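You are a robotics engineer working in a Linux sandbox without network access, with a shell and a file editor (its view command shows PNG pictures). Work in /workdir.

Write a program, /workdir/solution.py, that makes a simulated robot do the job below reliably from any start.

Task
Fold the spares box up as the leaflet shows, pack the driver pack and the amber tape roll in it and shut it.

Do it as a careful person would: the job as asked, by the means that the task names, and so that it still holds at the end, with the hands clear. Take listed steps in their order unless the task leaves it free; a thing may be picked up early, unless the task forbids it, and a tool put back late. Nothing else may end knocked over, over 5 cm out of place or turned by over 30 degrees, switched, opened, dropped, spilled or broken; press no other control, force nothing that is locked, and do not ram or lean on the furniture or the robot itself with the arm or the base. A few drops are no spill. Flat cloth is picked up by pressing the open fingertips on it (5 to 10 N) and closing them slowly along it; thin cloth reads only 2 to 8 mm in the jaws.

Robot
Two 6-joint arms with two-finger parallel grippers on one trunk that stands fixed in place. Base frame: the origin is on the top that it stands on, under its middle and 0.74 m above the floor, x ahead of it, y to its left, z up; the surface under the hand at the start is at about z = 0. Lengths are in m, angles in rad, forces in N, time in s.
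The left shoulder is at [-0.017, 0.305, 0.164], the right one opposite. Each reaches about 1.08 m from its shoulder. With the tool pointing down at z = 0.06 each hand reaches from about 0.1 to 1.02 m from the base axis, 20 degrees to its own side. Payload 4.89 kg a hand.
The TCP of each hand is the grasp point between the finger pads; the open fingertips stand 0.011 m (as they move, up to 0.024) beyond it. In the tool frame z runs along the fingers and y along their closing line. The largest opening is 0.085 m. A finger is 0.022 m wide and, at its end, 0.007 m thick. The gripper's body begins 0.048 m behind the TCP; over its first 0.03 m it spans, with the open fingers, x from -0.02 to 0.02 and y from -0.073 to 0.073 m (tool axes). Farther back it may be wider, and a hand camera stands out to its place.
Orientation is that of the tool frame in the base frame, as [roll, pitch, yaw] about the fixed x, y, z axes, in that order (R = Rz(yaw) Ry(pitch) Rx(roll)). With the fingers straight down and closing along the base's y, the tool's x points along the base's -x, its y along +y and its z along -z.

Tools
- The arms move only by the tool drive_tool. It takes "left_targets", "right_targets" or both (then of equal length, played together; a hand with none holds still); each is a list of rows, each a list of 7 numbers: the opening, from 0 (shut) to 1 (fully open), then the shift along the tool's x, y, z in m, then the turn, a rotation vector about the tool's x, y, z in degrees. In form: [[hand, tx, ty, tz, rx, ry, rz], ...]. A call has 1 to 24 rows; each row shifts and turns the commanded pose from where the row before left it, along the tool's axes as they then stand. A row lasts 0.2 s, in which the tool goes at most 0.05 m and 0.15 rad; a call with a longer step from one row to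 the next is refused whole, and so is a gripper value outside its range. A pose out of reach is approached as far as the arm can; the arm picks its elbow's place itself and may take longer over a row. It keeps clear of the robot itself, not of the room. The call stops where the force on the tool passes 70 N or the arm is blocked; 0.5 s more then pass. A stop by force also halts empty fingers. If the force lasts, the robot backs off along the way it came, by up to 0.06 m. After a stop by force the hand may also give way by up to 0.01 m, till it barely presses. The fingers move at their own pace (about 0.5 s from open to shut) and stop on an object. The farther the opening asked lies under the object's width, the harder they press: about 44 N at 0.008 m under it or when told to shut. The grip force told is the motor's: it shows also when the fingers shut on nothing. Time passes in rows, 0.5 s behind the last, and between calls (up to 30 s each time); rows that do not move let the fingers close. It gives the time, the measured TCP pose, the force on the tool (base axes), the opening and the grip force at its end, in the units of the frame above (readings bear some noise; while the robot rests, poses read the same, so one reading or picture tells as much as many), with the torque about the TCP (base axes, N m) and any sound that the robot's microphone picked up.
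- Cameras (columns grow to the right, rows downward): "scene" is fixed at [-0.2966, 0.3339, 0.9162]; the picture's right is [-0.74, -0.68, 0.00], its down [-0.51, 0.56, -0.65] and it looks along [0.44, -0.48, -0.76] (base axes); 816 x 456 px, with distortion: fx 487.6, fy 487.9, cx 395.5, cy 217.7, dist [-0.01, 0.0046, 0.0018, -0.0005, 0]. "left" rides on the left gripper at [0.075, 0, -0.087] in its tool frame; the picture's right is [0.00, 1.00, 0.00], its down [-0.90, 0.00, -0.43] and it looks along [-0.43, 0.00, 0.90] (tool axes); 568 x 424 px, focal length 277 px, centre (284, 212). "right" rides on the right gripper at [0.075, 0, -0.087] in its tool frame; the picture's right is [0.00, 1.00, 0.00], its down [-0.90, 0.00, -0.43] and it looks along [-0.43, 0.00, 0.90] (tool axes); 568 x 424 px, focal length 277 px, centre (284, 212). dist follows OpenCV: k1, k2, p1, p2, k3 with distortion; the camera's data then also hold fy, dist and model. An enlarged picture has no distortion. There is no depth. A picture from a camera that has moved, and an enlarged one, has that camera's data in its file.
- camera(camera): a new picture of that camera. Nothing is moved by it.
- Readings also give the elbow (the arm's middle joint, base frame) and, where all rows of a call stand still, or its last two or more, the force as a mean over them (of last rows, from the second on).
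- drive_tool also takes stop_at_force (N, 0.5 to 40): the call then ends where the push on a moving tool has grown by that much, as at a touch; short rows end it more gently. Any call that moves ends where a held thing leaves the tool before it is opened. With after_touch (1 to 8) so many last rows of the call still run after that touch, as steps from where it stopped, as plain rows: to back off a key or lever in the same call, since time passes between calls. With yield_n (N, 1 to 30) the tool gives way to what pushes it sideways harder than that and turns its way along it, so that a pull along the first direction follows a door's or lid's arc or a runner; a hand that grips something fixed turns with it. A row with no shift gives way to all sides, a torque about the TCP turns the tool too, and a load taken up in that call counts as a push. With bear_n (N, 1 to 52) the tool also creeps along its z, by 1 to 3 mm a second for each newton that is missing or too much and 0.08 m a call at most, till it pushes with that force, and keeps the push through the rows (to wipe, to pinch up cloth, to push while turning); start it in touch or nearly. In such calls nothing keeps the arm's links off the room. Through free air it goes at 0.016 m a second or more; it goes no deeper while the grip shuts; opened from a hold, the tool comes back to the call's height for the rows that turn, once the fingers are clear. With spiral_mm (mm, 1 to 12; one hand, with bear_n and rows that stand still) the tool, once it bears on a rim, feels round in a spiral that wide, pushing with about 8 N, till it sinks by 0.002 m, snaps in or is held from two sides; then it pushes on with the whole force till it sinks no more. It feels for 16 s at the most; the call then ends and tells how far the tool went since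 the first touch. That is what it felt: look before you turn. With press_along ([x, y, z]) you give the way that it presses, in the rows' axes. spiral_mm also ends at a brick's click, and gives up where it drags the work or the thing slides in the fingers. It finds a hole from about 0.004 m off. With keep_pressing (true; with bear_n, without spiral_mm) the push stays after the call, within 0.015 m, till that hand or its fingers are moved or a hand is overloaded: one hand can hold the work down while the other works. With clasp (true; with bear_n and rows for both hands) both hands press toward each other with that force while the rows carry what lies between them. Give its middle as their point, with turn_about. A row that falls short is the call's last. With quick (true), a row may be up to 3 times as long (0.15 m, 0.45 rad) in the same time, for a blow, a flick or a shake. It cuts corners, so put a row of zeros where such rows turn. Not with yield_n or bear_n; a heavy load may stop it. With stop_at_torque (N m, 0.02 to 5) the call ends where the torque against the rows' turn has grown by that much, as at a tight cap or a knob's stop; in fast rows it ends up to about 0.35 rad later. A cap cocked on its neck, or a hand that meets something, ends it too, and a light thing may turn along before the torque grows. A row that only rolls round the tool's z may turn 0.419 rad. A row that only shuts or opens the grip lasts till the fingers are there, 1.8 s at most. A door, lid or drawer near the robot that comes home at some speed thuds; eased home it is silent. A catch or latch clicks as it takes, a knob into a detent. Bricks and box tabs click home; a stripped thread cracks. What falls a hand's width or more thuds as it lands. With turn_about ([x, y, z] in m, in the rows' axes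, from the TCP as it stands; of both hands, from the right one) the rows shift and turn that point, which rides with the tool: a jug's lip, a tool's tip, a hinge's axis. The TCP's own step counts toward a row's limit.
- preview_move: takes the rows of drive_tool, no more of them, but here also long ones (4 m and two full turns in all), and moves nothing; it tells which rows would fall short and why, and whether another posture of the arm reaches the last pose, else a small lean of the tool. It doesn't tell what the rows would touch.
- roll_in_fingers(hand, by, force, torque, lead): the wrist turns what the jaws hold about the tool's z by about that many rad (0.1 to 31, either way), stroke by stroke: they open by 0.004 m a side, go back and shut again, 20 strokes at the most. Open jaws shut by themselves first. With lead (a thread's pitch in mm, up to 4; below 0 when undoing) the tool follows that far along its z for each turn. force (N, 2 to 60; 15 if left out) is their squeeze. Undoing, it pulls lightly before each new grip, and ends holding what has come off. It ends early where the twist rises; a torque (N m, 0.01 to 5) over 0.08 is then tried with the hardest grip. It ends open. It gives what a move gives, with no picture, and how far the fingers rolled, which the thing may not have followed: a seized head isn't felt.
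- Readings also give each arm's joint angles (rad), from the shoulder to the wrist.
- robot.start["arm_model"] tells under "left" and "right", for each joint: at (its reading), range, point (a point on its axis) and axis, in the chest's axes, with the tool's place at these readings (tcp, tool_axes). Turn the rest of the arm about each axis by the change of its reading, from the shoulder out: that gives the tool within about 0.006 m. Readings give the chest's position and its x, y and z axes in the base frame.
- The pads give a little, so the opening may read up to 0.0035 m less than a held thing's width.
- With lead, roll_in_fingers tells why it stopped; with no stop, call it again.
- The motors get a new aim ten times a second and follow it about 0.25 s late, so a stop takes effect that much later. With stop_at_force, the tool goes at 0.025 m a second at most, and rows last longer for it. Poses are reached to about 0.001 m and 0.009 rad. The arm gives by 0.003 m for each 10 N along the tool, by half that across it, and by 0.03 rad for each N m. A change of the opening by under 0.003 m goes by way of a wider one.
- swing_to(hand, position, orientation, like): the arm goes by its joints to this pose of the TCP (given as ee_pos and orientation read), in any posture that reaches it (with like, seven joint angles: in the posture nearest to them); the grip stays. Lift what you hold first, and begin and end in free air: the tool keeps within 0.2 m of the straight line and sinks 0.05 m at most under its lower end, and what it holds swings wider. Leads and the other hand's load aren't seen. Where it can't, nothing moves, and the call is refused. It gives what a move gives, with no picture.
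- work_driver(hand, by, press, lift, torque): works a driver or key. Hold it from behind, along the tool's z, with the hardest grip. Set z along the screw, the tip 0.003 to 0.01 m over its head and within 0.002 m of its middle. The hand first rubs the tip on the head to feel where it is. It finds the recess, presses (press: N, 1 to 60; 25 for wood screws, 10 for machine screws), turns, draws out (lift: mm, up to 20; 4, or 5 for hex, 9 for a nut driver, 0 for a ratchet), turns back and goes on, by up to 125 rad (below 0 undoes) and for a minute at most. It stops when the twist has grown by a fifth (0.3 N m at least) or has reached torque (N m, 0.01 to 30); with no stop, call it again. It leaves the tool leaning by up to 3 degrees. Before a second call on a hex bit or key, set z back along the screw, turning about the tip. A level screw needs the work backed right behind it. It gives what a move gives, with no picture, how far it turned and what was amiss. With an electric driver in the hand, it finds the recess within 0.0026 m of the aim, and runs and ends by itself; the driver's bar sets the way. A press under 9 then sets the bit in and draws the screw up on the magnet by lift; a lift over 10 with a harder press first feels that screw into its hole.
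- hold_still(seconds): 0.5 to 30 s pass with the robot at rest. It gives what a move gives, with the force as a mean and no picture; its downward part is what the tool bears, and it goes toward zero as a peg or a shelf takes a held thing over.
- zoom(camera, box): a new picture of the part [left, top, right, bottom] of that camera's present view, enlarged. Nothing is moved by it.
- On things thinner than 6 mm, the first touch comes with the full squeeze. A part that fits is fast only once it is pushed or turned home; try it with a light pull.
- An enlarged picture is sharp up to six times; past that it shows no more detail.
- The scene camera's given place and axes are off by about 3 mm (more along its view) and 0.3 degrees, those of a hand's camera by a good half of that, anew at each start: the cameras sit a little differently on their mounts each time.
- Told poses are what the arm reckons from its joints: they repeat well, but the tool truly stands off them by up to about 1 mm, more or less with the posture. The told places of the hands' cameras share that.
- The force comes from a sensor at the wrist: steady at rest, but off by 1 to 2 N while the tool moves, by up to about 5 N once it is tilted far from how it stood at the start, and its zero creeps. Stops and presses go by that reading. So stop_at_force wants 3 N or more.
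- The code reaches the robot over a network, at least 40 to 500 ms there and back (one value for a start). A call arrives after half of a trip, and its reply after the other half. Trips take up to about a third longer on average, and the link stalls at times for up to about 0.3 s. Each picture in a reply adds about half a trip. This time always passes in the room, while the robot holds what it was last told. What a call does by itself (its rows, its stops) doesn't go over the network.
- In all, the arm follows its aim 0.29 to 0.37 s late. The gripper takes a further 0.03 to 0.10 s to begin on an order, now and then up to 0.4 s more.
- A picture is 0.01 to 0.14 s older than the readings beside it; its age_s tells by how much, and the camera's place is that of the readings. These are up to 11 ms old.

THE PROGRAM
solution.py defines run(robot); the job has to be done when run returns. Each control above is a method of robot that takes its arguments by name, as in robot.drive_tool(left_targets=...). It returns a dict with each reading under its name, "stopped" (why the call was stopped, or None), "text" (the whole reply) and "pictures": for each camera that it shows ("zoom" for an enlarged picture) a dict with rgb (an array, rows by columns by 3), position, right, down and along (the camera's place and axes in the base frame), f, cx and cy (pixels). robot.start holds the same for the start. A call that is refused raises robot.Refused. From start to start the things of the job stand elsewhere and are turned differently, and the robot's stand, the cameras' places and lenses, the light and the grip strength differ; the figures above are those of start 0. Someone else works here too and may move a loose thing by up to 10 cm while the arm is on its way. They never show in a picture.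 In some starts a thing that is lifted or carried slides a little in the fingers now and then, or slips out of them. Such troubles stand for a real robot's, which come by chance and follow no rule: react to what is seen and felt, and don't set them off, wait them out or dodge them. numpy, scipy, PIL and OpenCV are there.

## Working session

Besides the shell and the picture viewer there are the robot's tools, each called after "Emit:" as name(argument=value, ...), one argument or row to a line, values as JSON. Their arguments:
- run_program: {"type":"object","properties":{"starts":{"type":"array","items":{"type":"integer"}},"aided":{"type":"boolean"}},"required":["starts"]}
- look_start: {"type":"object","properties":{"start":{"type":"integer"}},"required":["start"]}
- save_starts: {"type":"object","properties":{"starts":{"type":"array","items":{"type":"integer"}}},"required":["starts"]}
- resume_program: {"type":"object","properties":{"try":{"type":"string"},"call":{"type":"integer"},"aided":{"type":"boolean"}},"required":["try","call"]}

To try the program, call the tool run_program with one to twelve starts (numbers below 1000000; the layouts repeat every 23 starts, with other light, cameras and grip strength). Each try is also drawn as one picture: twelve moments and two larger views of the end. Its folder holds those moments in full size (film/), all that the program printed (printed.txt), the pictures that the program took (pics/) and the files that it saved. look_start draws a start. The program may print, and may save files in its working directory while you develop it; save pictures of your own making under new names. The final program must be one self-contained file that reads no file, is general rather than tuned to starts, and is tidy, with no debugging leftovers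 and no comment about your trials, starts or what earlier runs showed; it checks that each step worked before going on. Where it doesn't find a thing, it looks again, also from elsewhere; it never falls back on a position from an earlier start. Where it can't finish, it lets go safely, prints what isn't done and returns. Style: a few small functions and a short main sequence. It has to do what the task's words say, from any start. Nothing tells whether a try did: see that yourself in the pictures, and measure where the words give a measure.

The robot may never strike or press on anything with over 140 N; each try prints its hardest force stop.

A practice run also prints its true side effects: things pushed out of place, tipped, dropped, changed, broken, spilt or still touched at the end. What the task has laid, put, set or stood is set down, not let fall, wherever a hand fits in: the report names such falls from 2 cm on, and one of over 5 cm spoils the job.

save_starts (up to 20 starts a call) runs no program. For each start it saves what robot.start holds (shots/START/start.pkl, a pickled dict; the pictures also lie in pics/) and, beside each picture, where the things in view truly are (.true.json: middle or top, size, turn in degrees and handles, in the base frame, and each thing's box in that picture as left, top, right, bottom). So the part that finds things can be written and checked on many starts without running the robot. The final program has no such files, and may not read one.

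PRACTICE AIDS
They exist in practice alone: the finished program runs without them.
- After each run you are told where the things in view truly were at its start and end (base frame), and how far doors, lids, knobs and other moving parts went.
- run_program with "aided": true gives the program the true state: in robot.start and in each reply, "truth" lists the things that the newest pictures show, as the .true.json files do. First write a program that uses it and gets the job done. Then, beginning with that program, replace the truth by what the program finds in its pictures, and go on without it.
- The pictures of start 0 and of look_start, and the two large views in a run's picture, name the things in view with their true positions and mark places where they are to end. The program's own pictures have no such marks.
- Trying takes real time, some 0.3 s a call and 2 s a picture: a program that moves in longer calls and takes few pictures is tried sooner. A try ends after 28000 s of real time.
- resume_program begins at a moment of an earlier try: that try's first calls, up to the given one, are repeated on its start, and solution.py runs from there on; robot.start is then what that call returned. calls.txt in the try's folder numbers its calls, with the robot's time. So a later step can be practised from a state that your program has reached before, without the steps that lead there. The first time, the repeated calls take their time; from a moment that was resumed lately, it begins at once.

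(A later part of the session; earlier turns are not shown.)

Emit:
run_program(
  starts=[200,201,202,203,204,205,206,207,208,209,210,211],
)

```text
start 200: the program ran to its end; ended at 1039 s after 429 calls; force stops 0; side effects: none; picture: runs/127_start200/film.png
truly, at the start (base frame, m): spares box middle [0.175, -0.055, 0.002], turned -178.0 degrees; spares box inside top [0.175, -0.057, 0.003], turned -178.0 degrees; amber tape roll middle [0.246, 0.208, 0.008], turned 70.0 degrees; box leaflet middle [0.527, -0.122, 0.133], turned -91.0 degrees; spares box left side middle [0.287, -0.052, 0.002], turned to 0.0 degrees (shut 90.0, open 0.0); spares box left front ear middle [0.284, 0.055, 0.002], turned to -0.0 degrees (shut 90.0, open 0.0); spares box left back ear middle [0.289, -0.159, 0.002], turned to 0.0 degrees (shut 90.0, open 0.0); clogged hot end middle [0.38, 1.02, 0.06], turned -90.0 degrees; spares box front wall middle [0.172, 0.052, 0.002], turned to -0.0 degrees (shut 90.0, open 0.0); spares box wall top middle [0.171, 0.081, 0.002], turned to -0.0 degrees (shut 90.0, open 0.0); spares box inner wall middle [0.17, 0.109, 0.002], turned to -0.0 degrees (shut 90.0, open 0.0); spares box left lid wing middle [0.282, -0.265, 0.002], turned to 0.0 degrees (shut 90.0, open 0.0); spares box back wall middle [0.178, -0.163, 0.002], turned to -0.0 degrees (shut 90.0, open 0.0); new hot end middle [0.38, 1.06, 0.06], turned -90.0 degrees
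truly, at the end (base frame, m): spares box middle [0.29, 0.157, 0.002], turned 159.0 degrees; spares box right lid wing middle [0.212, 0.183, 0.034], turned to 91.3 degrees (shut 90.0, open 0.0); spares box right side middle [0.209, 0.188, 0.027], turned to 89.6 degrees (shut 90.0, open 0.0); spares box lid middle [0.287, 0.151, 0.054], turned to 91.4 degrees (shut 90.0, open 0.0); spares box right back ear middle [0.208, 0.104, 0.027], turned to 89.4 degrees (shut 90.0, open 0.0); spares box wall top middle [0.317, 0.231, 0.052], turned to 92.2 degrees (shut 90.0, open 0.0); spares box back wall middle [0.261, 0.08, 0.027], turned to 87.4 degrees (shut 90.0, open 0.0); spares box lid flap middle [0.314, 0.223, 0.034], turned to 88.1 degrees (shut 90.0, open 0.0); spares box inner wall middle [0.316, 0.227, 0.027], turned to 87.0 degrees (shut 90.0, open 0.0); spares box front wall middle [0.318, 0.234, 0.027], turned to 89.4 degrees (shut 90.0, open 0.0); spares box left lid wing middle [0.365, 0.125, 0.034], turned to 90.3 degrees (shut 90.0, open 0.0); spares box left side middle [0.371, 0.127, 0.027], turned to 89.6 degrees (shut 90.0, open 0.0); box leaflet middle [0.527, -0.122, 0.133], turned -91.0 degrees
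truly, parts that move: spares box left side turns from 90 (shut) to 0 (open) degrees: 0 at the start, 0 to 141.6 on the way, 89.6 at the end; spares box left front ear turns from 90 (shut) to 0 (open) degrees: -0 at the start, -14.5 to 139.1 on the way, 89.6 at the end; spares box left back ear turns from 90 (shut) to 0 (open) degrees: 0 at the start, -14.5 to 150 on the way, 89.4 at the end; spares box front wall turns from 90 (shut) to 0 (open) degrees: -0 at the start, -0.1 to 90.5 on the way, 89.4 at the end; spares box wall top turns from 90 (shut) to 0 (open) degrees: -0 at the start, -0 to 97.7 on the way, 92.2 at the end; spares box inner wall turns from 90 (shut) to 0 (open) degrees: -0 at the start, -0 to 107.9 on the way, 87 at the end; spares box left lid wing turns from 90 (shut) to 0 (open) degrees: 0 at the start, 0 to 160.1 on the way, 90.3 at the end; spares box back wall turns from 90 (shut) to 0 (open) degrees: -0 at the start, -0.4 to 90.5 on the way, 87.4 at the end

start 201: the program ran to its end; ended at 1056 s after 472 calls; force stops 0; side effects: none; picture: runs/127_start201/film.png
truly, at the start (base frame, m): spares box middle [0.126, -0.174, 0.002], turned 169.0 degrees; driver pack middle [0.086, 0.184, 0.009], turned -161.0 degrees; spares box inside top [0.126, -0.176, 0.003], turned 169.0 degrees; amber tape roll middle [0.259, 0.094, 0.008], turned 9.0 degrees; box leaflet middle [0.521, -0.107, 0.133], turned -104.0 degrees; spares box left back ear middle [0.217, -0.3, 0.002], turned to 0.0 degrees (shut 90.0, open 0.0); spares box left lid wing middle [0.187, -0.402, 0.002], turned to 0.0 degrees (shut 90.0, open 0.0); spares box left side middle [0.237, -0.195, 0.002], turned to 0.0 degrees (shut 90.0, open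 0.0); spares box left front ear middle [0.257, -0.089, 0.002], turned to -0.0 degrees (shut 90.0, open 0.0); motor carton middle [0.63, -0.74, 0.06], turned -94.0 degrees; spares box back wall middle [0.106, -0.279, 0.002], turned to -0.0 degrees (shut 90.0, open 0.0); spares box lid middle [0.087, -0.38, 0.002], turned to 0.0 degrees (shut 90.0, open 0.0)
truly, at the end (base frame, m): spares box lid middle [0.301, 0.095, 0.053], turned to 92.1 degrees (shut 90.0, open 0.0); spares box wall top middle [0.309, 0.18, 0.052], turned to 91.6 degrees (shut 90.0, open 0.0); spares box lid flap middle [0.309, 0.172, 0.032], turned to 87.5 degrees (shut 90.0, open 0.0); spares box left lid wing middle [0.383, 0.09, 0.033], turned to 90.0 degrees (shut 90.0, open 0.0); spares box inner wall middle [0.309, 0.177, 0.027], turned to 87.6 degrees (shut 90.0, open 0.0); spares box front wall middle [0.31, 0.184, 0.027], turned to 89.4 degrees (shut 90.0, open 0.0); spares box left side middle [0.388, 0.094, 0.027], turned to 89.5 degrees (shut 90.0, open 0.0); spares box right lid wing middle [0.221, 0.107, 0.033], turned to 93.8 degrees (shut 90.0, open 0.0); spares box back wall middle [0.293, 0.02, 0.027], turned to 87.5 degrees (shut 90.0, open 0.0); spares box right side middle [0.215, 0.111, 0.027], turned to 89.4 degrees (shut 90.0, open 0.0); box leaflet middle [0.521, -0.107, 0.133], turned -104.0 degrees
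truly, parts that move: spares box left back ear turns from 90 (shut) to 0 (open) degrees: 0 at the start, -18.2 to 150.3 on the way, 89.4 at the end; spares box left lid wing turns from 90 (shut) to 0 (open) degrees: 0 at the start, 0 to 159.5 on the way, 90 at the end; spares box left side turns from 90 (shut) to 0 (open) degrees: 0 at the start, 0 to 142.6 on the way, 89.5 at the end; spares box left front ear turns from 90 (shut) to 0 (open) degrees: -0 at the start, -18.3 to 138.6 on the way, 89.6 at the end; spares box back wall turns from 90 (shut) to 0 (open) degrees: -0 at the start, -0.5 to 90.5 on the way, 87.5 at the end; spares box lid turns from 90 (shut) to 0 (open) degrees: 0 at the start, -2.6 to 92.1 on the way, 92.1 at the end; spares box right side turns from 90 (shut) to 0 (open) degrees: 0 at the start, 0 to 141.2 on the way, 89.4 at the end; spares box front wall turns from 90 (shut) to 0 (open) degrees: -0 at the start, -0.1 to 90.5 on the way, 89.4 at the end

start 202: the program ran to its end; ended at 1019 s after 472 calls; force stops 1, the hardest at 70 N; side effects: none; picture: runs/127_start202/film.png
truly, at the start (base frame, m): spares box middle [0.161, -0.044, 0.002], turned 173.0 degrees; driver pack middle [0.179, 0.325, 0.009], turned 44.0 degrees; spares box inside top [0.161, -0.045, 0.003], turned 173.0 degrees; amber tape roll middle [0.254, 0.224, 0.008], turned -159.0 degrees; box leaflet middle [0.532, -0.064, 0.133], turned -70.0 degrees; spares box left front ear middle [0.285, 0.05, 0.002], turned to -0.0 degrees (shut 90.0, open 0.0); spares box left side middle [0.273, -0.057, 0.002], turned to 0.0 degrees (shut 90.0, open 0.0); clogged hot end middle [0.38, 1.07, 0.06], turned -90.0 degrees; spares box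 inner wall middle [0.181, 0.12, 0.002], turned to -0.0 degrees (shut 90.0, open 0.0); spares box wall top middle [0.177, 0.092, 0.002], turned to -0.0 degrees (shut 90.0, open 0.0); spares box front wall middle [0.174, 0.063, 0.002], turned to -0.0 degrees (shut 90.0, open 0.0); new hot end middle [0.38, 1.11, 0.06], turned -90.0 degrees; spares box left back ear middle [0.26, -0.163, 0.002], turned to 0.0 degrees (shut 90.0, open 0.0)
truly, at the end (base frame, m): spares box middle [0.347, 0.244, 0.002], turned 146.0 degrees; spares box right lid wing middle [0.278, 0.286, 0.034], turned to 93.7 degrees (shut 90.0, open 0.0); spares box lid middle [0.343, 0.238, 0.053], turned to 91.8 degrees (shut 90.0, open 0.0); spares box right side middle [0.275, 0.293, 0.027], turned to 89.6 degrees (shut 90.0, open 0.0); spares box back wall middle [0.301, 0.176, 0.027], turned to 87.5 degrees (shut 90.0, open 0.0); spares box wall top middle [0.391, 0.31, 0.052], turned to 92.4 degrees (shut 90.0, open 0.0); spares box right back ear middle [0.255, 0.211, 0.027], turned to 89.4 degrees (shut 90.0, open 0.0); spares box left lid wing middle [0.413, 0.196, 0.034], turned to 90.1 degrees (shut 90.0, open 0.0); spares box lid flap middle [0.386, 0.303, 0.033], turned to 87.8 degrees (shut 90.0, open 0.0); spares box left side middle [0.419, 0.196, 0.027], turned to 89.6 degrees (shut 90.0, open 0.0); spares box inner wall middle [0.389, 0.306, 0.027], turned to 86.8 degrees (shut 90.0, open 0.0); spares box front wall middle [0.393, 0.312, 0.027], turned to 89.4 degrees (shut 90.0, open 0.0); box leaflet middle [0.532, -0.064, 0.133], turned -70.0 degrees
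truly, parts that move: spares box left front ear turns from 90 (shut) to 0 (open) degrees: -0 at the start, -17 to 139.7 on the way, 89.6 at the end; spares box left side turns from 90 (shut) to 0 (open) degrees: 0 at the start, 0 to 142.2 on the way, 89.6 at the end; spares box inner wall turns from 90 (shut) to 0 (open) degrees: -0 at the start, -0 to 109 on the way, 86.8 at the end; spares box wall top turns from 90 (shut) to 0 (open) degrees: -0 at the start, -0 to 97.2 on the way, 92.4 at the end; spares box front wall turns from 90 (shut) to 0 (open) degrees: -0 at the start, -0.1 to 90.5 on the way, 89.4 at the end; spares box left back ear turns from 90 (shut) to 0 (open) degrees: 0 at the start, -17 to 149.2 on the way, 89.4 at the end; spares box back wall turns from 90 (shut) to 0 (open) degrees: -0 at the start, -0.3 to 90.5 on the way, 87.5 at the end; spares box lid turns from 90 (shut) to 0 (open) degrees: 0 at the start, -2.7 to 91.8 on the way, 91.8 at the end

start 203: the program ran to its end; ended at 1015 s after 439 calls; force stops 1, the hardest at 70 N; side effects: none; picture: runs/127_start203/film.png
truly, at the start (base frame, m): spares box middle [0.193, -0.157, 0.002], turned 157.0 degrees; driver pack middle [0.386, 0.22, 0.009], turned 67.0 degrees; spares box inside top [0.192, -0.158, 0.003], turned 157.0 degrees; amber tape roll middle [0.072, 0.214, 0.008], turned -169.0 degrees; box leaflet middle [0.495, -0.212, 0.133], turned -85.0 degrees; spares box left front ear middle [0.338, -0.102, 0.002], turned to -0.0 degrees (shut 90.0, open 0.0); spares box left side middle [0.296, -0.201, 0.002], turned to 0.0 degrees (shut 90.0, open 0.0); spares box left back ear middle [0.254, -0.299, 0.002], turned to 0.0 degrees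 (shut 90.0, open 0.0)
truly, at the end (base frame, m): spares box middle [0.331, 0.116, 0.002], turned 137.0 degrees; spares box lid middle [0.326, 0.111, 0.053], turned to 92.0 degrees (shut 90.0, open 0.0); spares box right lid wing middle [0.269, 0.168, 0.034], turned to 93.6 degrees (shut 90.0, open 0.0); spares box right side middle [0.267, 0.175, 0.027], turned to 89.6 degrees (shut 90.0, open 0.0); spares box wall top middle [0.384, 0.173, 0.052], turned to 92.8 degrees (shut 90.0, open 0.0); spares box back wall middle [0.274, 0.055, 0.027], turned to 87.5 degrees (shut 90.0, open 0.0); spares box left lid wing middle [0.388, 0.057, 0.033], turned to 89.8 degrees (shut 90.0, open 0.0); spares box left side middle [0.394, 0.057, 0.027], turned to 89.6 degrees (shut 90.0, open 0.0); spares box lid flap middle [0.379, 0.167, 0.033], turned to 87.6 degrees (shut 90.0, open 0.0); spares box inner wall middle [0.382, 0.17, 0.027], turned to 86.4 degrees (shut 90.0, open 0.0); spares box front wall middle [0.387, 0.176, 0.027], turned to 89.5 degrees (shut 90.0, open 0.0); box leaflet middle [0.495, -0.212, 0.133], turned -85.0 degrees
truly, parts that move: spares box left front ear turns from 90 (shut) to 0 (open) degrees: -0 at the start, -14.3 to 138.6 on the way, 89.6 at the end; spares box left side turns from 90 (shut) to 0 (open) degrees: 0 at the start, 0 to 141.5 on the way, 89.6 at the end; spares box left back ear turns from 90 (shut) to 0 (open) degrees: 0 at the start, -14.3 to 149.7 on the way, 89.4 at the end; spares box right side turns from 90 (shut) to 0 (open) degrees: 0 at the start, 0 to 139.9 on the way, 89.6 at the end; spares box back wall turns from 90 (shut) to 0 (open) degrees: -0 at the start, -0.4 to 90.5 on the way, 87.5 at the end; spares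 box right back ear turns from 90 (shut) to 0 (open) degrees: 0 at the start, -11 to 149.2 on the way, 89.4 at the end; spares box front wall turns from 90 (shut) to 0 (open) degrees: -0 at the start, -0.1 to 90.5 on the way, 89.5 at the end; spares box right front ear turns from 90 (shut) to 0 (open) degrees: -0 at the start, -11 to 139.7 on the way, 89.6 at the end

start 204: the program ran to its end; ended at 995 s after 434 calls; force stops 0; side effects: none; picture: runs/127_start204/film.png
truly, at the start (base frame, m): spares box middle [0.174, -0.143, 0.002], turned 162.0 degrees; driver pack middle [0.218, 0.156, 0.009], turned 11.0 degrees; spares box inside top [0.174, -0.145, 0.003], turned 162.0 degrees; amber tape roll middle [0.061, 0.147, 0.008], turned -178.0 degrees; box leaflet middle [0.513, -0.03, 0.133], turned -99.0 degrees; spares box left side middle [0.281, -0.178, 0.002], turned to 0.0 degrees (shut 90.0, open 0.0); spares box left back ear middle [0.247, -0.28, 0.002], turned to 0.0 degrees (shut 90.0, open 0.0); spares box left front ear middle [0.314, -0.076, 0.002], turned to -0.0 degrees (shut 90.0, open 0.0); spares box left lid wing middle [0.205, -0.377, 0.002], turned to 0.0 degrees (shut 90.0, open 0.0)
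truly, at the end (base frame, m): box leaflet middle [0.513, -0.03, 0.133], turned -99.0 degrees; spares box wall top middle [0.309, 0.141, 0.052], turned to 92.1 degrees (shut 90.0, open 0.0); spares box lid middle [0.305, 0.055, 0.053], turned to 91.8 degrees (shut 90.0, open 0.0); spares box left lid wing middle [0.386, 0.055, 0.034], turned to 94.5 degrees (shut 90.0, open 0.0); spares box lid flap middle [0.308, 0.132, 0.033], turned to 87.8 degrees (shut 90.0, open 0.0); spares box front wall middle [0.309, 0.144, 0.027], turned to 89.4 degrees (shut 90.0, open 0.0); spares box inner wall middle [0.309, 0.137, 0.027], turned to 87.1 degrees (shut 90.0, open 0.0); spares box back wall middle [0.302, -0.021, 0.027], turned to 87.5 degrees (shut 90.0, open 0.0); spares box left side middle [0.392, 0.058, 0.027], turned to 89.6 degrees (shut 90.0, open 0.0); spares box right lid wing middle [0.223, 0.062, 0.034], turned to 90.1 degrees (shut 90.0, open 0.0); spares box right side middle [0.219, 0.066, 0.027], turned to 89.5 degrees (shut 90.0, open 0.0)
truly, parts that move: spares box left side turns from 90 (shut) to 0 (open) degrees: 0 at the start, 0 to 142.6 on the way, 89.6 at the end; spares box left back ear turns from 90 (shut) to 0 (open) degrees: 0 at the start, -18 to 153.4 on the way, 89.4 at the end; spares box left front ear turns from 90 (shut) to 0 (open) degrees: -0 at the start, -18 to 141.2 on the way, 89.6 at the end; spares box left lid wing turns from 90 (shut) to 0 (open) degrees: 0 at the start, 0 to 158.2 on the way, 94.5 at the end; spares box back wall turns from 90 (shut) to 0 (open) degrees: -0 at the start, -0.2 to 90.5 on the way, 87.5 at the end; spares box front wall turns from 90 (shut) to 0 (open) degrees: -0 at the start, -0.1 to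 90.5 on the way, 89.4 at the end; spares box right side turns from 90 (shut) to 0 (open) degrees: 0 at the start, 0 to 140.7 on the way, 89.5 at the end; spares box wall top turns from 90 (shut) to 0 (open) degrees: -0 at the start, -0 to 96.9 on the way, 92.1 at the end

start 205: the program ran to its end; ended at 1074 s after 479 calls; force stops 0; side effects: none; picture: runs/127_start205/film.png
truly, at the start (base frame, m): spares box middle [0.062, -0.172, 0.002], turned -157.0 degrees; driver pack middle [0.234, 0.242, 0.009], turned 103.0 degrees; spares box inside top [0.063, -0.174, 0.003], turned -157.0 degrees; amber tape roll middle [0.125, 0.118, 0.008], turned 71.0 degrees; box leaflet middle [0.438, -0.122, 0.133], turned -97.0 degrees; motor carton middle [0.63, -0.74, 0.06], turned -94.0 degrees
truly, at the end (base frame, m): spares box left lid wing middle [0.32, 0.13, 0.034], turned to 90.3 degrees (shut 90.0, open 0.0); spares box lid middle [0.243, 0.157, 0.054], turned to 91.6 degrees (shut 90.0, open 0.0); spares box left side middle [0.326, 0.131, 0.027], turned to 89.7 degrees (shut 90.0, open 0.0); spares box right back ear middle [0.162, 0.112, 0.027], turned to 89.4 degrees (shut 90.0, open 0.0); spares box back wall middle [0.215, 0.087, 0.027], turned to 87.5 degrees (shut 90.0, open 0.0); spares box wall top middle [0.275, 0.236, 0.052], turned to 92.8 degrees (shut 90.0, open 0.0); spares box right lid wing middle [0.169, 0.19, 0.034], turned to 93.7 degrees (shut 90.0, open 0.0); spares box lid flap middle [0.272, 0.229, 0.034], turned to 87.9 degrees (shut 90.0, open 0.0); spares box right side middle [0.165, 0.196, 0.027], turned to 89.7 degrees (shut 90.0, open 0.0); spares box inner wall middle [0.273, 0.233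, 0.027], turned to 86.4 degrees (shut 90.0, open 0.0); spares box front wall middle [0.276, 0.24, 0.027], turned to 89.5 degrees (shut 90.0, open 0.0); box leaflet middle [0.438, -0.122, 0.133], turned -97.0 degrees
truly, parts that move: spares box left back ear turns from 90 (shut) to 0 (open) degrees: 0 at the start, -22.1 to 150.3 on the way, 89.4 at the end; spares box left side turns from 90 (shut) to 0 (open) degrees: 0 at the start, 0 to 144.1 on the way, 89.7 at the end; spares box back wall turns from 90 (shut) to 0 (open) degrees: -0 at the start, -0.4 to 90.5 on the way, 87.5 at the end; spares box lid turns from 90 (shut) to 0 (open) degrees: 0 at the start, -2.7 to 91.6 on the way, 91.6 at the end; spares box left lid wing turns from 90 (shut) to 0 (open) degrees: 0 at the start, 0 to 160.1 on the way, 90.3 at the end; spares box right back ear turns from 90 (shut) to 0 (open) degrees: 0 at the start, -21 to 151.2 on the way, 89.4 at the end; spares box right side turns from 90 (shut) to 0 (open) degrees: 0 at the start, 0 to 143.6 on the way, 89.7 at the end; spares box front wall turns from 90 (shut) to 0 (open) degrees: -0 at the start, -0.1 to 90.5 on the way, 89.5 at the end

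start 206: the program ran to its end; ended at 925 s after 418 calls; force stops 0; side effects: none; picture: runs/127_start206/film.png
truly, at the start (base frame, m): spares box middle [0.231, -0.123, 0.002], turned -173.0 degrees; driver pack middle [0.227, 0.229, 0.009], turned -6.0 degrees; spares box inside top [0.231, -0.125, 0.003], turned -173.0 degrees; amber tape roll middle [0.085, 0.134, 0.008], turned -92.0 degrees; box leaflet middle [0.576, -0.098, 0.133], turned -91.0 degrees; spares box left back ear middle [0.356, -0.215, 0.002], turned to 0.0 degrees (shut 90.0, open 0.0); spares box left side middle [0.342, -0.109, 0.002], turned to 0.0 degrees (shut 90.0, open 0.0); spares box left lid wing middle [0.359, -0.321, 0.002], turned to 0.0 degrees (shut 90.0, open 0.0); spares box left front ear middle [0.328, -0.002, 0.002], turned to -0.0 degrees (shut 90.0, open 0.0); spares box back wall middle [0.245, -0.229, 0.002], turned to -0.0 degrees (shut 90.0, open 0.0); spares box lid middle [0.257, -0.331, 0.002], turned to 0.0 degrees (shut 90.0, open 0.0); spares box front wall middle [0.217, -0.017, 0.002], turned to -0.0 degrees (shut 90.0, open 0.0); spares box lid flap middle [0.27, -0.427, 0.002], turned to 0.0 degrees (shut 90.0, open 0.0)
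truly, at the end (base frame, m): spares box wall top middle [0.401, 0.229, 0.052], turned to 92.8 degrees (shut 90.0, open 0.0); spares box lid flap middle [0.397, 0.221, 0.032], turned to 87.5 degrees (shut 90.0, open 0.0); spares box lid middle [0.364, 0.152, 0.053], turned to 92.2 degrees (shut 90.0, open 0.0); spares box front wall middle [0.402, 0.232, 0.027], turned to 89.5 degrees (shut 90.0, open 0.0); spares box inner wall middle [0.399, 0.225, 0.027], turned to 86.4 degrees (shut 90.0, open 0.0); spares box right back ear middle [0.28, 0.113, 0.027], turned to 89.4 degrees (shut 90.0, open 0.0); spares box back wall middle [0.33, 0.084, 0.027], turned to 87.5 degrees (shut 90.0, open 0.0); spares box left lid wing middle [0.437, 0.119, 0.033], turned to 95.4 degrees (shut 90.0, open 0.0); spares box left side middle [0.445, 0.12, 0.027], turned to 89.6 degrees (shut 90.0, open 0.0); spares box right lid wing middle [0.291, 0.191, 0.033], turned to 89.8 degrees (shut 90.0, open 0.0); spares box right side middle [0.289, 0.196, 0.027], turned to 89.6 degrees (shut 90.0, open 0.0); box leaflet middle [0.576, -0.098, 0.133], turned -91.0 degrees
truly, parts that move: spares box left back ear turns from 90 (shut) to 0 (open) degrees: 0 at the start, -19.3 to 148.5 on the way, 89.4 at the end; spares box left side turns from 90 (shut) to 0 (open) degrees: 0 at the start, 0 to 143 on the way, 89.6 at the end; spares box left lid wing turns from 90 (shut) to 0 (open) degrees: 0 at the start, 0 to 159.5 on the way, 95.4 at the end; spares box left front ear turns from 90 (shut) to 0 (open) degrees: -0 at the start, -19.3 to 139.3 on the way, 89.6 at the end; spares box back wall turns from 90 (shut) to 0 (open) degrees: -0 at the start, -0.4 to 90.5 on the way, 87.5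 at the end; spares box lid turns from 90 (shut) to 0 (open) degrees: 0 at the start, -2.7 to 92.2 on the way, 92.2 at the end; spares box front wall turns from 90 (shut) to 0 (open) degrees: -0 at the start, -0.1 to 90.5 on the way, 89.5 at the end; spares box lid flap turns from 90 (shut) to 0 (open) degrees: 0 at the start, 0 to 127.2 on the way, 87.5 at the end

start 207: the program ran to its end; ended at 1426 s after 579 calls; force stops 0; side effects: none; picture: runs/127_start207/film.png
truly, at the start (base frame, m): spares box middle [0.103, -0.196, 0.002], turned -158.0 degrees; driver pack middle [0.032, 0.099, 0.009], turned 91.0 degrees; spares box inside top [0.103, -0.198, 0.003], turned -158.0 degrees; amber tape roll middle [0.291, 0.201, 0.008], turned 78.0 degrees; box leaflet middle [0.397, -0.109, 0.133], turned -86.0 degrees; motor carton middle [0.63, -0.74, 0.06], turned -94.0 degrees; spares box left side middle [0.206, -0.153, 0.002], turned to 0.0 degrees (shut 90.0, open 0.0); spares box left front ear middle [0.165, -0.054, 0.002], turned to -0.0 degrees (shut 90.0, open 0.0); spares box left lid wing middle [0.278, -0.354, 0.002], turned to 0.0 degrees (shut 90.0, open 0.0); spares box left back ear middle [0.247, -0.252, 0.002], turned to 0.0 degrees (shut 90.0, open 0.0)
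truly, at the end (base frame, m): spares box middle [0.347, 0.225, 0.002], turned 110.0 degrees; spares box inside top [0.345, 0.225, 0.003], turned 110.0 degrees; spares box wall top middle [0.421, 0.252, 0.053], turned to 89.1 degrees (shut 90.0, open 0.0); spares box lid middle [0.341, 0.223, 0.053], turned to 91.9 degrees (shut 90.0, open 0.0); spares box left lid wing middle [0.372, 0.147, 0.033], turned to 90.2 degrees (shut 90.0, open 0.0); spares box lid flap middle [0.413, 0.25, 0.031], turned to 87.9 degrees (shut 90.0, open 0.0); spares box front wall middle [0.424, 0.253, 0.027], turned to 89.4 degrees (shut 90.0, open 0.0); spares box inner wall middle [0.417, 0.251, 0.028], turned to 90.1 degrees (shut 90.0, open 0.0); spares box left side middle [0.377, 0.144, 0.027], turned to 89.2 degrees (shut 90.0, open 0.0); spares box back wall middle [0.269, 0.197, 0.027], turned to 88.1 degrees (shut 90.0, open 0.0); spares box left front ear middle [0.44, 0.198, 0.027], turned to 89.6 degrees (shut 90.0, open 0.0); spares box right lid wing middle [0.316, 0.3, 0.033], turned to 94.0 degrees (shut 90.0, open 0.0); spares box right side middle [0.317, 0.307, 0.027], turned to 89.2 degrees (shut 90.0, open 0.0); box leaflet middle [0.397, -0.109, 0.133], turned -86.0 degrees
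truly, parts that move: spares box left side turns from 90 (shut) to 0 (open) degrees: 0 at the start, 0 to 144.6 on the way, 89.2 at the end; spares box left front ear turns from 90 (shut) to 0 (open) degrees: -0 at the start, -23.5 to 143.2 on the way, 89.6 at the end; spares box left lid wing turns from 90 (shut) to 0 (open) degrees: 0 at the start, 0 to 160.8 on the way, 90.2 at the end; spares box left back ear turns from 90 (shut) to 0 (open) degrees: 0 at the start, -23.4 to 148.1 on the way, 89.5 at the end; spares box back wall turns from 90 (shut) to 0 (open) degrees: -0 at the start, -0.5 to 90.5 on the way, 88.1 at the end; spares box right side turns from 90 (shut) to 0 (open) degrees: 0 at the start, 0 to 141.1 on the way, 89.2 at the end; spares box right back ear turns from 90 (shut) to 0 (open) degrees: 0 at the start, -13.5 to 149.7 on the way, 89.5 at the end; spares box front wall turns from 90 (shut) to 0 (open) degrees: -0 at the start, -0.1 to 90.5 on the way, 89.4 at the end

start 208: the program ran to its end; ended at 1266 s after 518 calls; force stops 2, the hardest at 70 N; side effects: none; picture: runs/127_start208/film.png
truly, at the start (base frame, m): spares box middle [0.02, -0.24, 0.002], turned -18.0 degrees; driver pack middle [0.208, -0.421, 0.009], turned -19.0 degrees; spares box inside top [0.021, -0.238, 0.003], turned -18.0 degrees; amber tape roll middle [0.115, -0.649, 0.008], turned 26.0 degrees; spares box right lid wing middle [0.181, -0.068, 0.002], turned to 0.0 degrees (shut 90.0, open 0.0); spares box right back ear middle [0.159, -0.172, 0.002], turned to 0.0 degrees (shut 90.0, open 0.0); spares box lid flap middle [0.113, 0.052, 0.002], turned to 0.0 degrees (shut 90.0, open 0.0)
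truly, at the end (base frame, m): spares box middle [0.136, -0.119, 0.002], turned 109.0 degrees; spares box wall top middle [0.21, -0.094, 0.053], turned to 88.7 degrees (shut 90.0, open 0.0); spares box left lid wing middle [0.158, -0.196, 0.033], turned to 95.7 degrees (shut 90.0, open 0.0); spares box lid middle [0.129, -0.121, 0.053], turned to 92.0 degrees (shut 90.0, open 0.0); spares box lid flap middle [0.202, -0.096, 0.032], turned to 87.6 degrees (shut 90.0, open 0.0); spares box left side middle [0.164, -0.201, 0.027], turned to 89.4 degrees (shut 90.0, open 0.0); spares box inner wall middle [0.206, -0.095, 0.028], turned to 90.5 degrees (shut 90.0, open 0.0); spares box front wall middle [0.213, -0.092, 0.027], turned to 89.4 degrees (shut 90.0, open 0.0); spares box right lid wing middle [0.105, -0.042, 0.033], turned to 88.8 degrees (shut 90.0, open 0.0); spares box right side middle [0.107, -0.037, 0.027], turned to 89.2 degrees (shut 90.0, open 0.0); spares box left front ear middle [0.229, -0.148, 0.027], turned to 89.6 degrees (shut 90.0, open 0.0); spares box back wall middle [0.058, -0.146, 0.027], turned to 87.6 degrees (shut 90.0, open 0.0)
truly, parts that move: spares box right lid wing turns from 90 (shut) to 0 (open) degrees: 0 at the start, 0 to 153 on the way, 88.8 at the end; spares box right back ear turns from 90 (shut) to 0 (open) degrees: 0 at the start, -18.5 to 149.5 on the way, 89.4 at the end; spares box lid flap turns from 90 (shut) to 0 (open) degrees: 0 at the start, 0 to 122.3 on the way, 87.6 at the end; spares box back wall turns from 90 (shut) to 0 (open) degrees: -0 at the start, -0.5 to 90.5 on the way, 87.6 at the end; spares box lid turns from 90 (shut) to 0 (open) degrees: 0 at the start, -2.7 to 92 on the way, 92 at the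 end; spares box right side turns from 90 (shut) to 0 (open) degrees: 0 at the start, 0 to 142.7 on the way, 89.2 at the end; spares box left back ear turns from 90 (shut) to 0 (open) degrees: 0 at the start, -12.9 to 152.3 on the way, 90 at the end; spares box left side turns from 90 (shut) to 0 (open) degrees: 0 at the start, 0 to 140.8 on the way, 89.4 at the end

start 209: the program ran to its end; ended at 1143 s after 483 calls; force stops 0; side effects: none; picture: runs/127_start209/film.png
truly, at the start (base frame, m): spares box middle [0.153, -0.072, 0.002], turned 175.0 degrees; driver pack middle [0.117, 0.243, 0.009], turned 83.0 degrees; amber tape roll middle [0.315, 0.096, 0.008], turned -173.0 degrees; box leaflet middle [0.545, -0.066, 0.133], turned -89.0 degrees; spares box left side middle [0.264, -0.083, 0.002], turned to 0.0 degrees (shut 90.0, open 0.0); spares box left back ear middle [0.254, -0.189, 0.002], turned to 0.0 degrees (shut 90.0, open 0.0); spares box left front ear middle [0.274, 0.025, 0.002], turned to -0.0 degrees (shut 90.0, open 0.0); spares box left lid wing middle [0.234, -0.293, 0.002], turned to 0.0 degrees (shut 90.0, open 0.0)
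truly, at the end (base frame, m): spares box inside top [0.281, 0.051, 0.003], turned 167.0 degrees; spares box wall top middle [0.299, 0.129, 0.052], turned to 91.8 degrees (shut 90.0, open 0.0); spares box lid middle [0.28, 0.045, 0.053], turned to 92.2 degrees (shut 90.0, open 0.0); spares box lid flap middle [0.297, 0.121, 0.032], turned to 87.4 degrees (shut 90.0, open 0.0); spares box front wall middle [0.3, 0.132, 0.027], turned to 89.4 degrees (shut 90.0, open 0.0); spares box inner wall middle [0.298, 0.125, 0.027], turned to 87.4 degrees (shut 90.0, open 0.0); spares box back wall middle [0.263, -0.028, 0.027], turned to 87.5 degrees (shut 90.0, open 0.0); spares box right lid wing middle [0.202, 0.067, 0.033], turned to 93.9 degrees (shut 90.0, open 0.0); spares box right side middle [0.197, 0.072, 0.027], turned to 89.5 degrees (shut 90.0, open 0.0); spares box left lid wing middle [0.361, 0.03, 0.033], turned to 89.7 degrees (shut 90.0, open 0.0); spares box left side middle [0.366, 0.033, 0.027], turned to 89.5 degrees (shut 90.0, open 0.0); box leaflet middle [0.545, -0.066, 0.133], turned -89.0 degrees
truly, parts that move: spares box left side turns from 90 (shut) to 0 (open) degrees: 0 at the start, 0 to 142.5 on the way, 89.5 at the end; spares box left back ear turns from 90 (shut) to 0 (open) degrees: 0 at the start, -17.9 to 151.1 on the way, 89.5 at the end; spares box left front ear turns from 90 (shut) to 0 (open) degrees: -0 at the start, -18 to 141.4 on the way, 89.6 at the end; spares box left lid wing turns from 90 (shut) to 0 (open) degrees: 0 at the start, 0 to 158.4 on the way, 89.7 at the end; spares box back wall turns from 90 (shut) to 0 (open) degrees: -0 at the start, -0.3 to 90.5 on the way, 87.5 at the end; spares box right side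 turns from 90 (shut) to 0 (open) degrees: 0 at the start, 0 to 142 on the way, 89.5 at the end; spares box front wall turns from 90 (shut) to 0 (open) degrees: -0 at the start, -0.1 to 90.5 on the way, 89.4 at the end; spares box right back ear turns from 90 (shut) to 0 (open) degrees: 0 at the start, -16.2 to 146.8 on the way, 89.4 at the end
Looking again, as the driver pack can't be reached.
Looking again, as the driver pack can't be reached.

start 210: the program ran to its end; ended at 1095 s after 479 calls; force stops 0; side effects: none; picture: runs/127_start210/film.png
truly, at the start (base frame, m): spares box middle [0.179, -0.08, 0.002], turned -146.0 degrees; driver pack middle [0.31, 0.153, 0.009], turned 61.0 degrees; spares box inside top [0.18, -0.081, 0.003], turned -146.0 degrees; amber tape roll middle [0.125, 0.164, 0.008], turned 0.0 degrees; box leaflet middle [0.539, -0.031, 0.133], turned -72.0 degrees; spares box left lid wing middle [0.383, -0.198, 0.002], turned to 0.0 degrees (shut 90.0, open 0.0); spares box left back ear middle [0.332, -0.105, 0.002], turned to 0.0 degrees (shut 90.0, open 0.0); spares box left side middle [0.272, -0.016, 0.002], turned to 0.0 degrees (shut 90.0, open 0.0); spares box lid middle [0.297, -0.253, 0.002], turned to 0.0 degrees (shut 90.0, open 0.0); spares box back wall middle [0.24, -0.168, 0.002], turned to -0.0 degrees (shut 90.0, open 0.0); spares box lid flap middle [0.352, -0.333, 0.002], turned to 0.0 degrees (shut 90.0, open 0.0); spares box left front ear middle [0.211, 0.072, 0.002], turned to -0.0 degrees (shut 90.0, open 0.0)
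truly, at the end (base frame, m): spares box lid middle [0.294, -0.159, 0.054], turned to 91.4 degrees (shut 90.0, open 0.0); spares box wall top middle [0.235, -0.097, 0.053], turned to 88.8 degrees (shut 90.0, open 0.0); box leaflet middle [0.539, -0.031, 0.133], turned -72.0 degrees; spares box right lid wing middle [0.232, -0.213, 0.034], turned to 90.5 degrees (shut 90.0, open 0.0); spares box lid flap middle [0.24, -0.103, 0.035], turned to 88.1 degrees (shut 90.0, open 0.0); spares box inner wall middle [0.237, -0.1, 0.028], turned to 90.4 degrees (shut 90.0, open 0.0); spares box right side middle [0.226, -0.214, 0.027], turned to 89.2 degrees (shut 90.0, open 0.0); spares box front wall middle [0.232, -0.095, 0.027], turned to 89.4 degrees (shut 90.0, open 0.0); spares box left lid wing middle [0.35, -0.101, 0.035], turned to 93.6 degrees (shut 90.0, open 0.0); spares box left side middle [0.352, -0.094, 0.027], turned to 89.2 degrees (shut 90.0, open 0.0); spares box back wall middle [0.346, -0.214, 0.027], turned to 87.4 degrees (shut 90.0, open 0.0)
truly, parts that move: spares box left lid wing turns from 90 (shut) to 0 (open) degrees: 0 at the start, 0 to 156.8 on the way, 93.6 at the end; spares box left back ear turns from 90 (shut) to 0 (open) degrees: 0 at the start, -22.7 to 150.4 on the way, 89.4 at the end; spares box left side turns from 90 (shut) to 0 (open) degrees: 0 at the start, 0 to 144.3 on the way, 89.2 at the end; spares box lid turns from 90 (shut) to 0 (open) degrees: 0 at the start, -2.7 to 91.4 on the way, 91.4 at the end; spares box back wall turns from 90 (shut) to 0 (open) degrees: -0 at the start, -0.2 to 90.5 on the way, 87.4 at the end; spares box lid flap turns from 90 (shut) to 0 (open) degrees: 0 at the start, 0 to 127.9 on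 the way, 88.1 at the end; spares box left front ear turns from 90 (shut) to 0 (open) degrees: -0 at the start, -22.7 to 138.3 on the way, 89.6 at the end; spares box right back ear turns from 90 (shut) to 0 (open) degrees: 0 at the start, -13 to 151.2 on the way, 89.5 at the end

start 211: the program ran to its end; ended at 418 s after 164 calls; force stops 0; side effects: none; picture: runs/127_start211/film.png
truly, at the start (base frame, m): spares box middle [0.248, -0.04, 0.002], turned 160.0 degrees; driver pack middle [0.223, 0.221, 0.009], turned 68.0 degrees; spares box inside top [0.248, -0.042, 0.003], turned 160.0 degrees; amber tape roll middle [0.004, 0.179, 0.008], turned 50.0 degrees; box leaflet middle [0.564, -0.037, 0.133], turned -85.0 degrees; spares box left front ear middle [0.39, 0.022, 0.002], turned to -0.0 degrees (shut 90.0, open 0.0); spares box left side middle [0.354, -0.079, 0.002], turned to 0.0 degrees (shut 90.0, open 0.0); spares box left back ear middle [0.317, -0.179, 0.002], turned to 0.0 degrees (shut 90.0, open 0.0); spares box front wall middle [0.285, 0.06, 0.002], turned to -0.0 degrees (shut 90.0, open 0.0); spares box wall top middle [0.295, 0.087, 0.002], turned to -0.0 degrees (shut 90.0, open 0.0); spares box inner wall middle [0.305, 0.114, 0.002], turned to -0.0 degrees (shut 90.0, open 0.0)
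truly, at the end (base frame, m): spares box middle [0.25, -0.039, 0.002], turned 160.0 degrees; driver pack middle [0.223, 0.221, 0.009], turned 68.0 degrees; spares box inside top [0.249, -0.04, 0.003], turned 160.0 degrees; amber tape roll middle [0.004, 0.179, 0.008], turned 50.0 degrees; spares box right side middle [0.166, -0.008, 0.027], turned to 84.2 degrees (shut 90.0, open 0.0); spares box right front ear middle [0.202, 0.093, 0.027], turned to -0.2 degrees (shut 90.0, open 0.0); spares box left front ear middle [0.334, 0.018, 0.03], turned to 83.8 degrees (shut 90.0, open 0.0); spares box front wall middle [0.286, 0.062, 0.002], turned to 0.0 degrees (shut 90.0, open 0.0); spares box right back ear middle [0.129, -0.109, 0.027], turned to -0.2 degrees (shut 90.0, open 0.0); spares box left side middle [0.333, -0.069, 0.027], turned to 84.6 degrees (shut 90.0, open 0.0); spares box wall top middle [0.296, 0.089, 0.002], turned to -0.0 degrees (shut 90.0, open 0.0); spares box inner wall middle [0.306, 0.116, 0.002], turned to -0.0 degrees (shut 90.0, open 0.0); spares box back wall middle [0.213, -0.139, 0.002], turned to -0.0 degrees (shut 90.0, open 0.0); spares box left back ear middle [0.297, -0.169, 0.027], turned to -0.1 degrees (shut 90.0, open 0.0); spares box right lid wing middle [0.082, -0.204, 0.002], turned to 0.0 degrees (shut 90.0, open 0.0); spares box lid middle [0.178, -0.235, 0.002], turned to 0.0 degrees (shut 90.0, open 0.0)
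truly, parts that move: spares box left front ear turns from 90 (shut) to 0 (open) degrees: -0 at the start, -14.2 to 140.9 on the way, 83.8 at the end; spares box left side turns from 90 (shut) to 0 (open) degrees: 0 at the start, 0 to 141.4 on the way, 84.6 at the end; spares box left back ear turns from 90 (shut) to 0 (open) degrees: 0 at the start, -14.1 to 0 on the way, -0.1 at the end; spares box front wall turns from 90 (shut) to 0 (open) degrees: -0 at the start, -0 to -0 on the way, 0 at the end; spares box wall top turns from 90 (shut) to 0 (open) degrees: -0 at the start, -0 to -0 on the way, -0 at the end; spares box inner wall turns from 90 (shut) to 0 (open) degrees: -0 at the start, -0 to -0 on the way, -0 at the end; spares box back wall turns from 90 (shut) to 0 (open) degrees: -0 at the start, -0 to 0.2 on the way, -0 at the end; spares box lid turns from 90 (shut) to 0 (open) degrees: 0 at the start, -0.2 to 0.7 on the way, 0 at the end
Stopped, as the box isn't seen in a shape that it can have. Not done: front ear+, back ear-, back ear+, hook, tuck, wing-, wing+, flap, loosen, driver pack, amber tape roll, shut.
```

View /workdir/runs/127_start211/film.png

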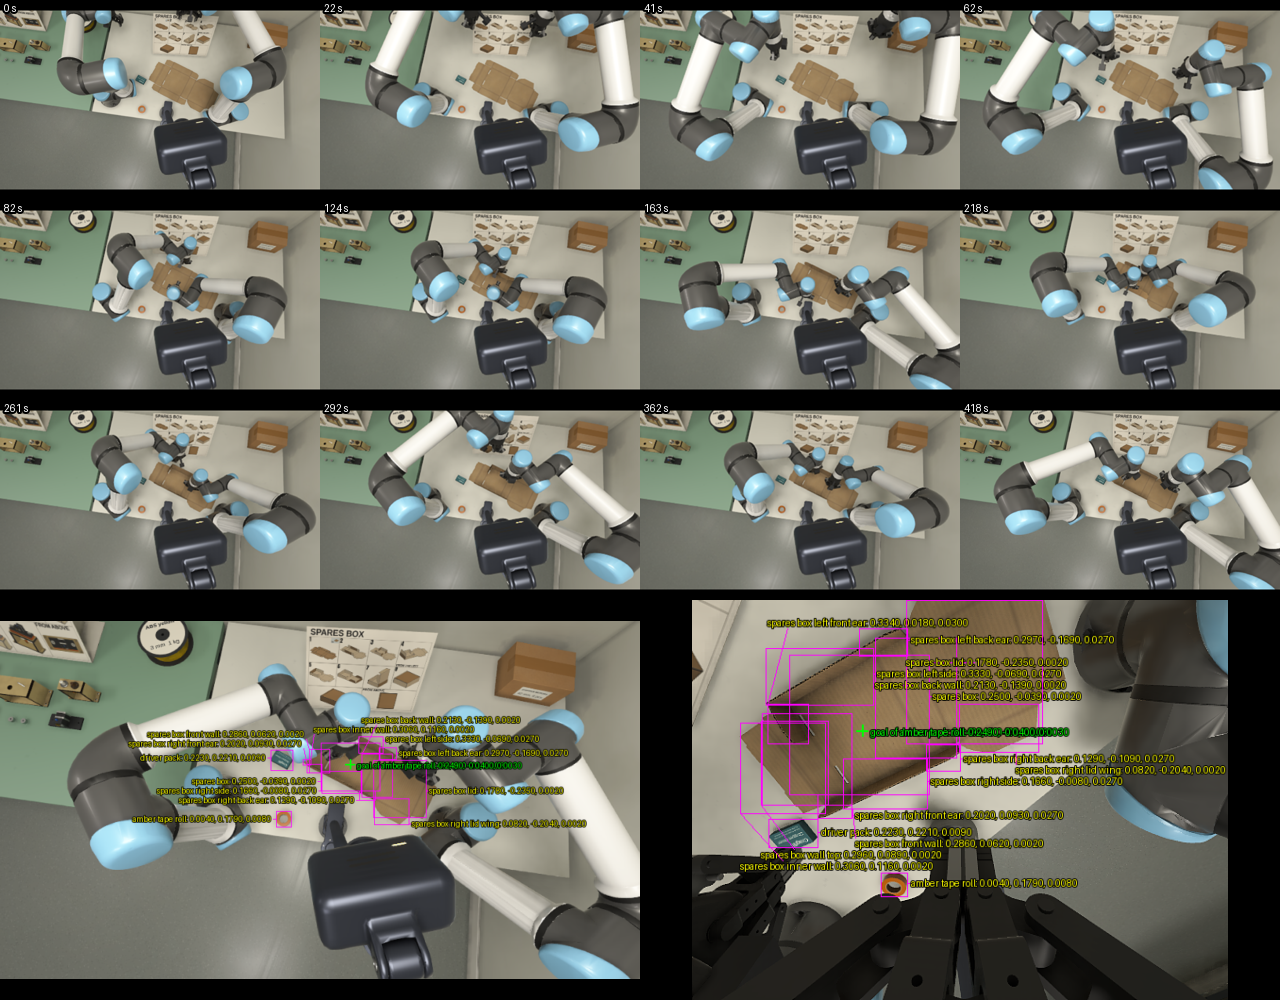

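```bash
cd /workdir && ls runs/127_start211 runs/127_start211/pics | head -120; tail -50 runs/127_start211/calls.txt | cut -c1-160; cat dev/spy.py; cat dev/rp.py; cat dev/b
```

```text
runs/127_start211:
calls.txt
film
film.png
pics
printed.txt
solution.py

runs/127_start211/pics:
000_left.json
000_left.png
000_right.json
000_right.png
000_scene.json
000_scene.png
010_left.json
010_left.png
011_right.json
011_right.png
016_left.json
016_left.png
017_right.json
017_right.png
025_left.json
025_left.png
026_right.json
026_right.png
031_left.json
031_left.png
032_right.json
032_right.png
037_left.json
037_left.png
038_right.json
038_right.png
043_left.json
043_left.png
044_right.json
044_right.png
049_left.json
049_left.png
050_right.json
050_right.png
074_left.json
074_left.png
075_right.json
075_right.png
078_left.json
078_left.png
079_right.json
079_right.png
084_left.json
084_left.png
085_right.json
085_right.png
090_left.json
090_left.png
091_right.json
091_right.png
112_left.json
112_left.png
113_right.json
113_right.png
118_left.json
118_left.png
119_right.json
119_right.png
135_left.json
135_left.png
136_right.json
136_right.png
141_left.json
141_left.png
142_right.json
142_right.png
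147_left.json
147_left.png
148_right.json
148_right.png
154_left.json
154_left.png
155_right.json
155_right.png
160_left.json
160_left.png
161_right.json
161_right.png
176_left.json
176_left.png
177_right.json
177_right.png
180_left.json
180_left.png
181_right.json
181_right.png
186_left.json
186_left.png
187_right.json
187_right.png
193_left.json
193_left.png
194_right.json
194_right.png
115 279.0 s drive_tool
116 280.1 s hold_still
117 280.1 s camera
118 280.3 s camera
119 290.4 s drive_tool
120 292.0 s drive_tool
121 293.1 s hold_still
122 293.1 s camera
123 293.3 s camera
124 310.0 s drive_tool
125 312.0 s drive_tool
126 317.3 s drive_tool
127 318.4 s hold_still
128 318.4 s camera
129 318.6 s camera
130 336.9 s drive_tool
131 339.1 s drive_tool
132 340.1 s hold_still
133 340.2 s camera
134 340.3 s camera
135 341.8 s drive_tool
136 345.2 s drive_tool
137 346.5 s drive_tool
138 349.9 s drive_tool
139 362.4 s hold_still
140 365.2 s drive_tool
141 366.8 s drive_tool
142 368.1 s drive_tool
143 370.0 s drive_tool
144 371.2 s drive_tool
145 373.5 s drive_tool
146 375.7 s drive_tool
147 376.7 s hold_still
148 376.8 s camera
149 376.9 s camera
150 379.2 s drive_tool
151 380.3 s hold_still
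152 380.4 s camera
153 380.5 s camera
154 390.3 s drive_tool
155 392.5 s drive_tool
156 393.6 s hold_still
157 393.6 s camera
158 393.8 s camera
159 409.4 s drive_tool
160 415.0 s drive_tool
161 416.7 s drive_tool
162 417.8 s hold_still
163 417.8 s camera
164 418.0 s camera

# ---- spying wrappers: log estimates against the truth (if aided) and keep the pictures
import traceback
TAG=['survey']
def fmt(a,b,m=360):
    d=turn(Z,-b[2])[:2,:2]@(a-b)[:2]*1000
    return '%.1f,%.1f,%.1f'%(*d,(a[2]-b[2]+m/2)%m-m/2)
def spy(robot):
    d,c=robot.drive_tool,robot.camera
    def drive_tool(**k):
        r=d(**k)
        if (r['stopped'] and 'left the tool' not in r['stopped']) or 'heard' in r['text'] or 'leant' in r['text'] or 'out of reach' in r['text']:
            h=list(k)[0][:-8]; print('    !',f"t={r['t']:.0f}",h, (r['stopped'] or '')[:70], *[l[:90] for l in r['text'].split('\n') if 'heard' in l or 'leant' in l or 'out of reach' in l], np.array(r[h+'_ee_pos']) if r['stopped'] else '')
        return r
    def camera(camera):
        rep=note(c(camera=camera)); rig=RIGS[-1]; out=dict(rep['pictures'][camera])
        out['rgb']=cv2.imencode('.png',out['rgb'])[1]; out['cam']=camera; out['tag']=TAG[0]
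        out['reading']={k:v for k,v in rig.reading.items() if k not in ('pictures','text','truth')}; out['truth']={k:dict(v) for k,v in TRUTH.items()}; out['folds']=dict(rig.folds); out['box']=rig.box
        out['offsets']={h:o.copy() for h,o in rig.offsets.items()}; out['leaflet']=rig.room.leaflet; out['items']=dict(rig.items)
        pickle.dump(out,open(f'p{NSHOT[0]:03d}.pkl','wb')); NSHOT[0]+=1
        return rep
    robot.drive_tool=drive_tool; robot.camera=camera
def wrapped(name,before=None,after=None):
    f=globals()[name]
    def g(*a,**k):
        if before: before(*a,**k)
        try: r=f(*a,**k)
        except Failed as e:
            if not getattr(e,'told',0): print('  FAILED in',name,':',str(e)[:60]); e.told=1
            raise
        if after: after(r,*a,**k)
        return r
    globals()[name]=g
def after_look(views,rig,*s):
    out=f"   <t={rig.reading['t']:.0f} p{NSHOT[0]-1} {rig.box[0]:.3f},{rig.box[1]:.3f},{rig.box[2]:.0f} n={len(views)} a={agreement(views,rig.box,rig.folds):.2f}>"
    T=true_folds()
    if 'spares box' in TRUTH: out+=' e='+fmt(rig.box,true_box())
    else: T=rig.folds
    out+=' '+' '.join(f"{SHORT[k]}={v:.0f}/{rig.folds.get(k,0):.0f}" for k,v in T.items() if abs(v-LASTF.get(k,0))>2.5 or abs(v-rig.folds.get(k,0))>(25 if 'ear' in k else 8))
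    LASTF.update({k:v for k,v in T.items() if abs(v-LASTF.get(k,0))>2.5}); print(out)
def after_locate(_,rig,name,views):
    t=TRUTH.get(name); print(f'   <{name[-4:]} p{NSHOT[0]-1}>',np.round(rig.items[name],3), fmt(rig.items[name],np.array([*t['centre'][:2],t['yaw']]),180) if t else '')
def after_survey(_,rig):
    L=true_leaflet(); r=rig.room; print('leaflet',r.leaflet,fmt(r.leaflet,L) if L is not None and r.leaflet is not None else L,'walls',np.array(r.walls),'x',MAP[r.to_edge>0][:,0].min().round(3),MAP[r.to_edge>0][:,0].max().round(3),'clutter',(r.to_clutter==0).sum(),'off',*(1000*o for o in rig.offsets.values()))
    pickle.dump((r.__dict__,rig.box,rig.items,rig.offsets),open('room.pkl','wb'))
def tag(t): TAG[0]=t; print('#',t)
_init=Rig.__init__
def init(s,robot): spy(robot); _init(s,robot); RIGS.append(s); note(robot.start)
Rig.__init__=init
wrapped('look',None,after_look); wrapped('locate',None,after_locate); wrapped('survey',None,after_survey)
wrapped('fold',lambda rig,step:tag(step)); wrapped('slide_box',lambda *a:tag('slide'),lambda _,rig,s:print('   <goal>',rig.box.round(3)))
wrapped('carry',lambda rig,name,t:tag('carry '+name),lambda ok,*a: ok or print('  lost')); wrapped('confirm')
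_run=run
def run(robot):
    try: _run(robot)
    except Exception: print(traceback.format_exc()[-900:])
    print('end t',RIGS[-1].reading['t'],'cpu',round(time.process_time()))
def after_plan(r,rig,name,source,targets):
    if r and TAG[0].startswith('carry'): print('   <plan>',r[0],np.round(r[2],3),np.round(r[3],3),'lean',round(np.degrees(np.arccos(-r[1][0][0][0][1][2,2]))))
wrapped('plan_carry',None,after_plan)
_travel=Rig.travel
def travel(rig,hand,goal,load=None):
    ok=_travel(rig,hand,goal,load)
    if load and not (ok and rig.opening(hand)>0.03): print('  carried',ok,round(rig.opening(hand),4))
    return ok
Rig.travel=travel
exec(open('/workdir/dev/fake.py').read().split("if __name__=='__main__'")[0])
print=builtins.print; np.set_printoptions(precision=3)
def replay(run,start,i=-1):
    d=f'/workdir/runs/{run:03d}_start{start}'; p=pickle.load(open(sorted(glob.glob(d+'/p*.pkl'))[i],'rb')); r=p['reading']
    f=Fake(0); f.P={h:(np.array(r[h+'_ee_pos']),Rotation.from_euler('xyz',r[h+'_orientation']).as_matrix(),0.0) for h in HANDS}; f.start=f.rep()
    rig=Rig(f); rig.room.__dict__.update(pickle.load(open(d+'/room.pkl','rb'))[0]); rig.box,rig.folds,rig.items=p['box'],p['folds'],p['items']
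    return rig
def chart(rig):
    r=rig.room; im=np.uint8(np.dstack([np.clip(r.bare_around*2000,0,255),(r.to_edge>0)*80+(r.bare_around>0.06)*100,(r.to_clutter==0)*255]))
    P=lambda p:tuple(int(v) for v in ((np.array(p[:2])-MAP[0,0,:2])/CELL)[::-1])
    for s in box_spheres(rig.box,rig.folds,0.01,0): cv2.circle(im,P(s),1,(0,140,200),-1)
    for s in FEET[FEET[:,2]<0.2]: cv2.circle(im,P(s),int(s[3]/CELL),(200,200,200))
    for q in rig.items.values(): cv2.circle(im,P(q),7,(255,255,255),2)
    if r.leaflet is not None: cv2.polylines(im,[np.array([P(q) for q in place(r.leaflet,[[-.21,0,0],[.21,0,0],[.21,.2,0],[-.21,.2,0]])])],True,(0,255,255))
    return im[::-1,::-1]
#!/bin/bash
cd /workdir; cat src/*.py dev/dbg.py $(for x in "$@"; do echo dev/$x.py; done) > solution.py; python3 -m py_compile solution.py
```

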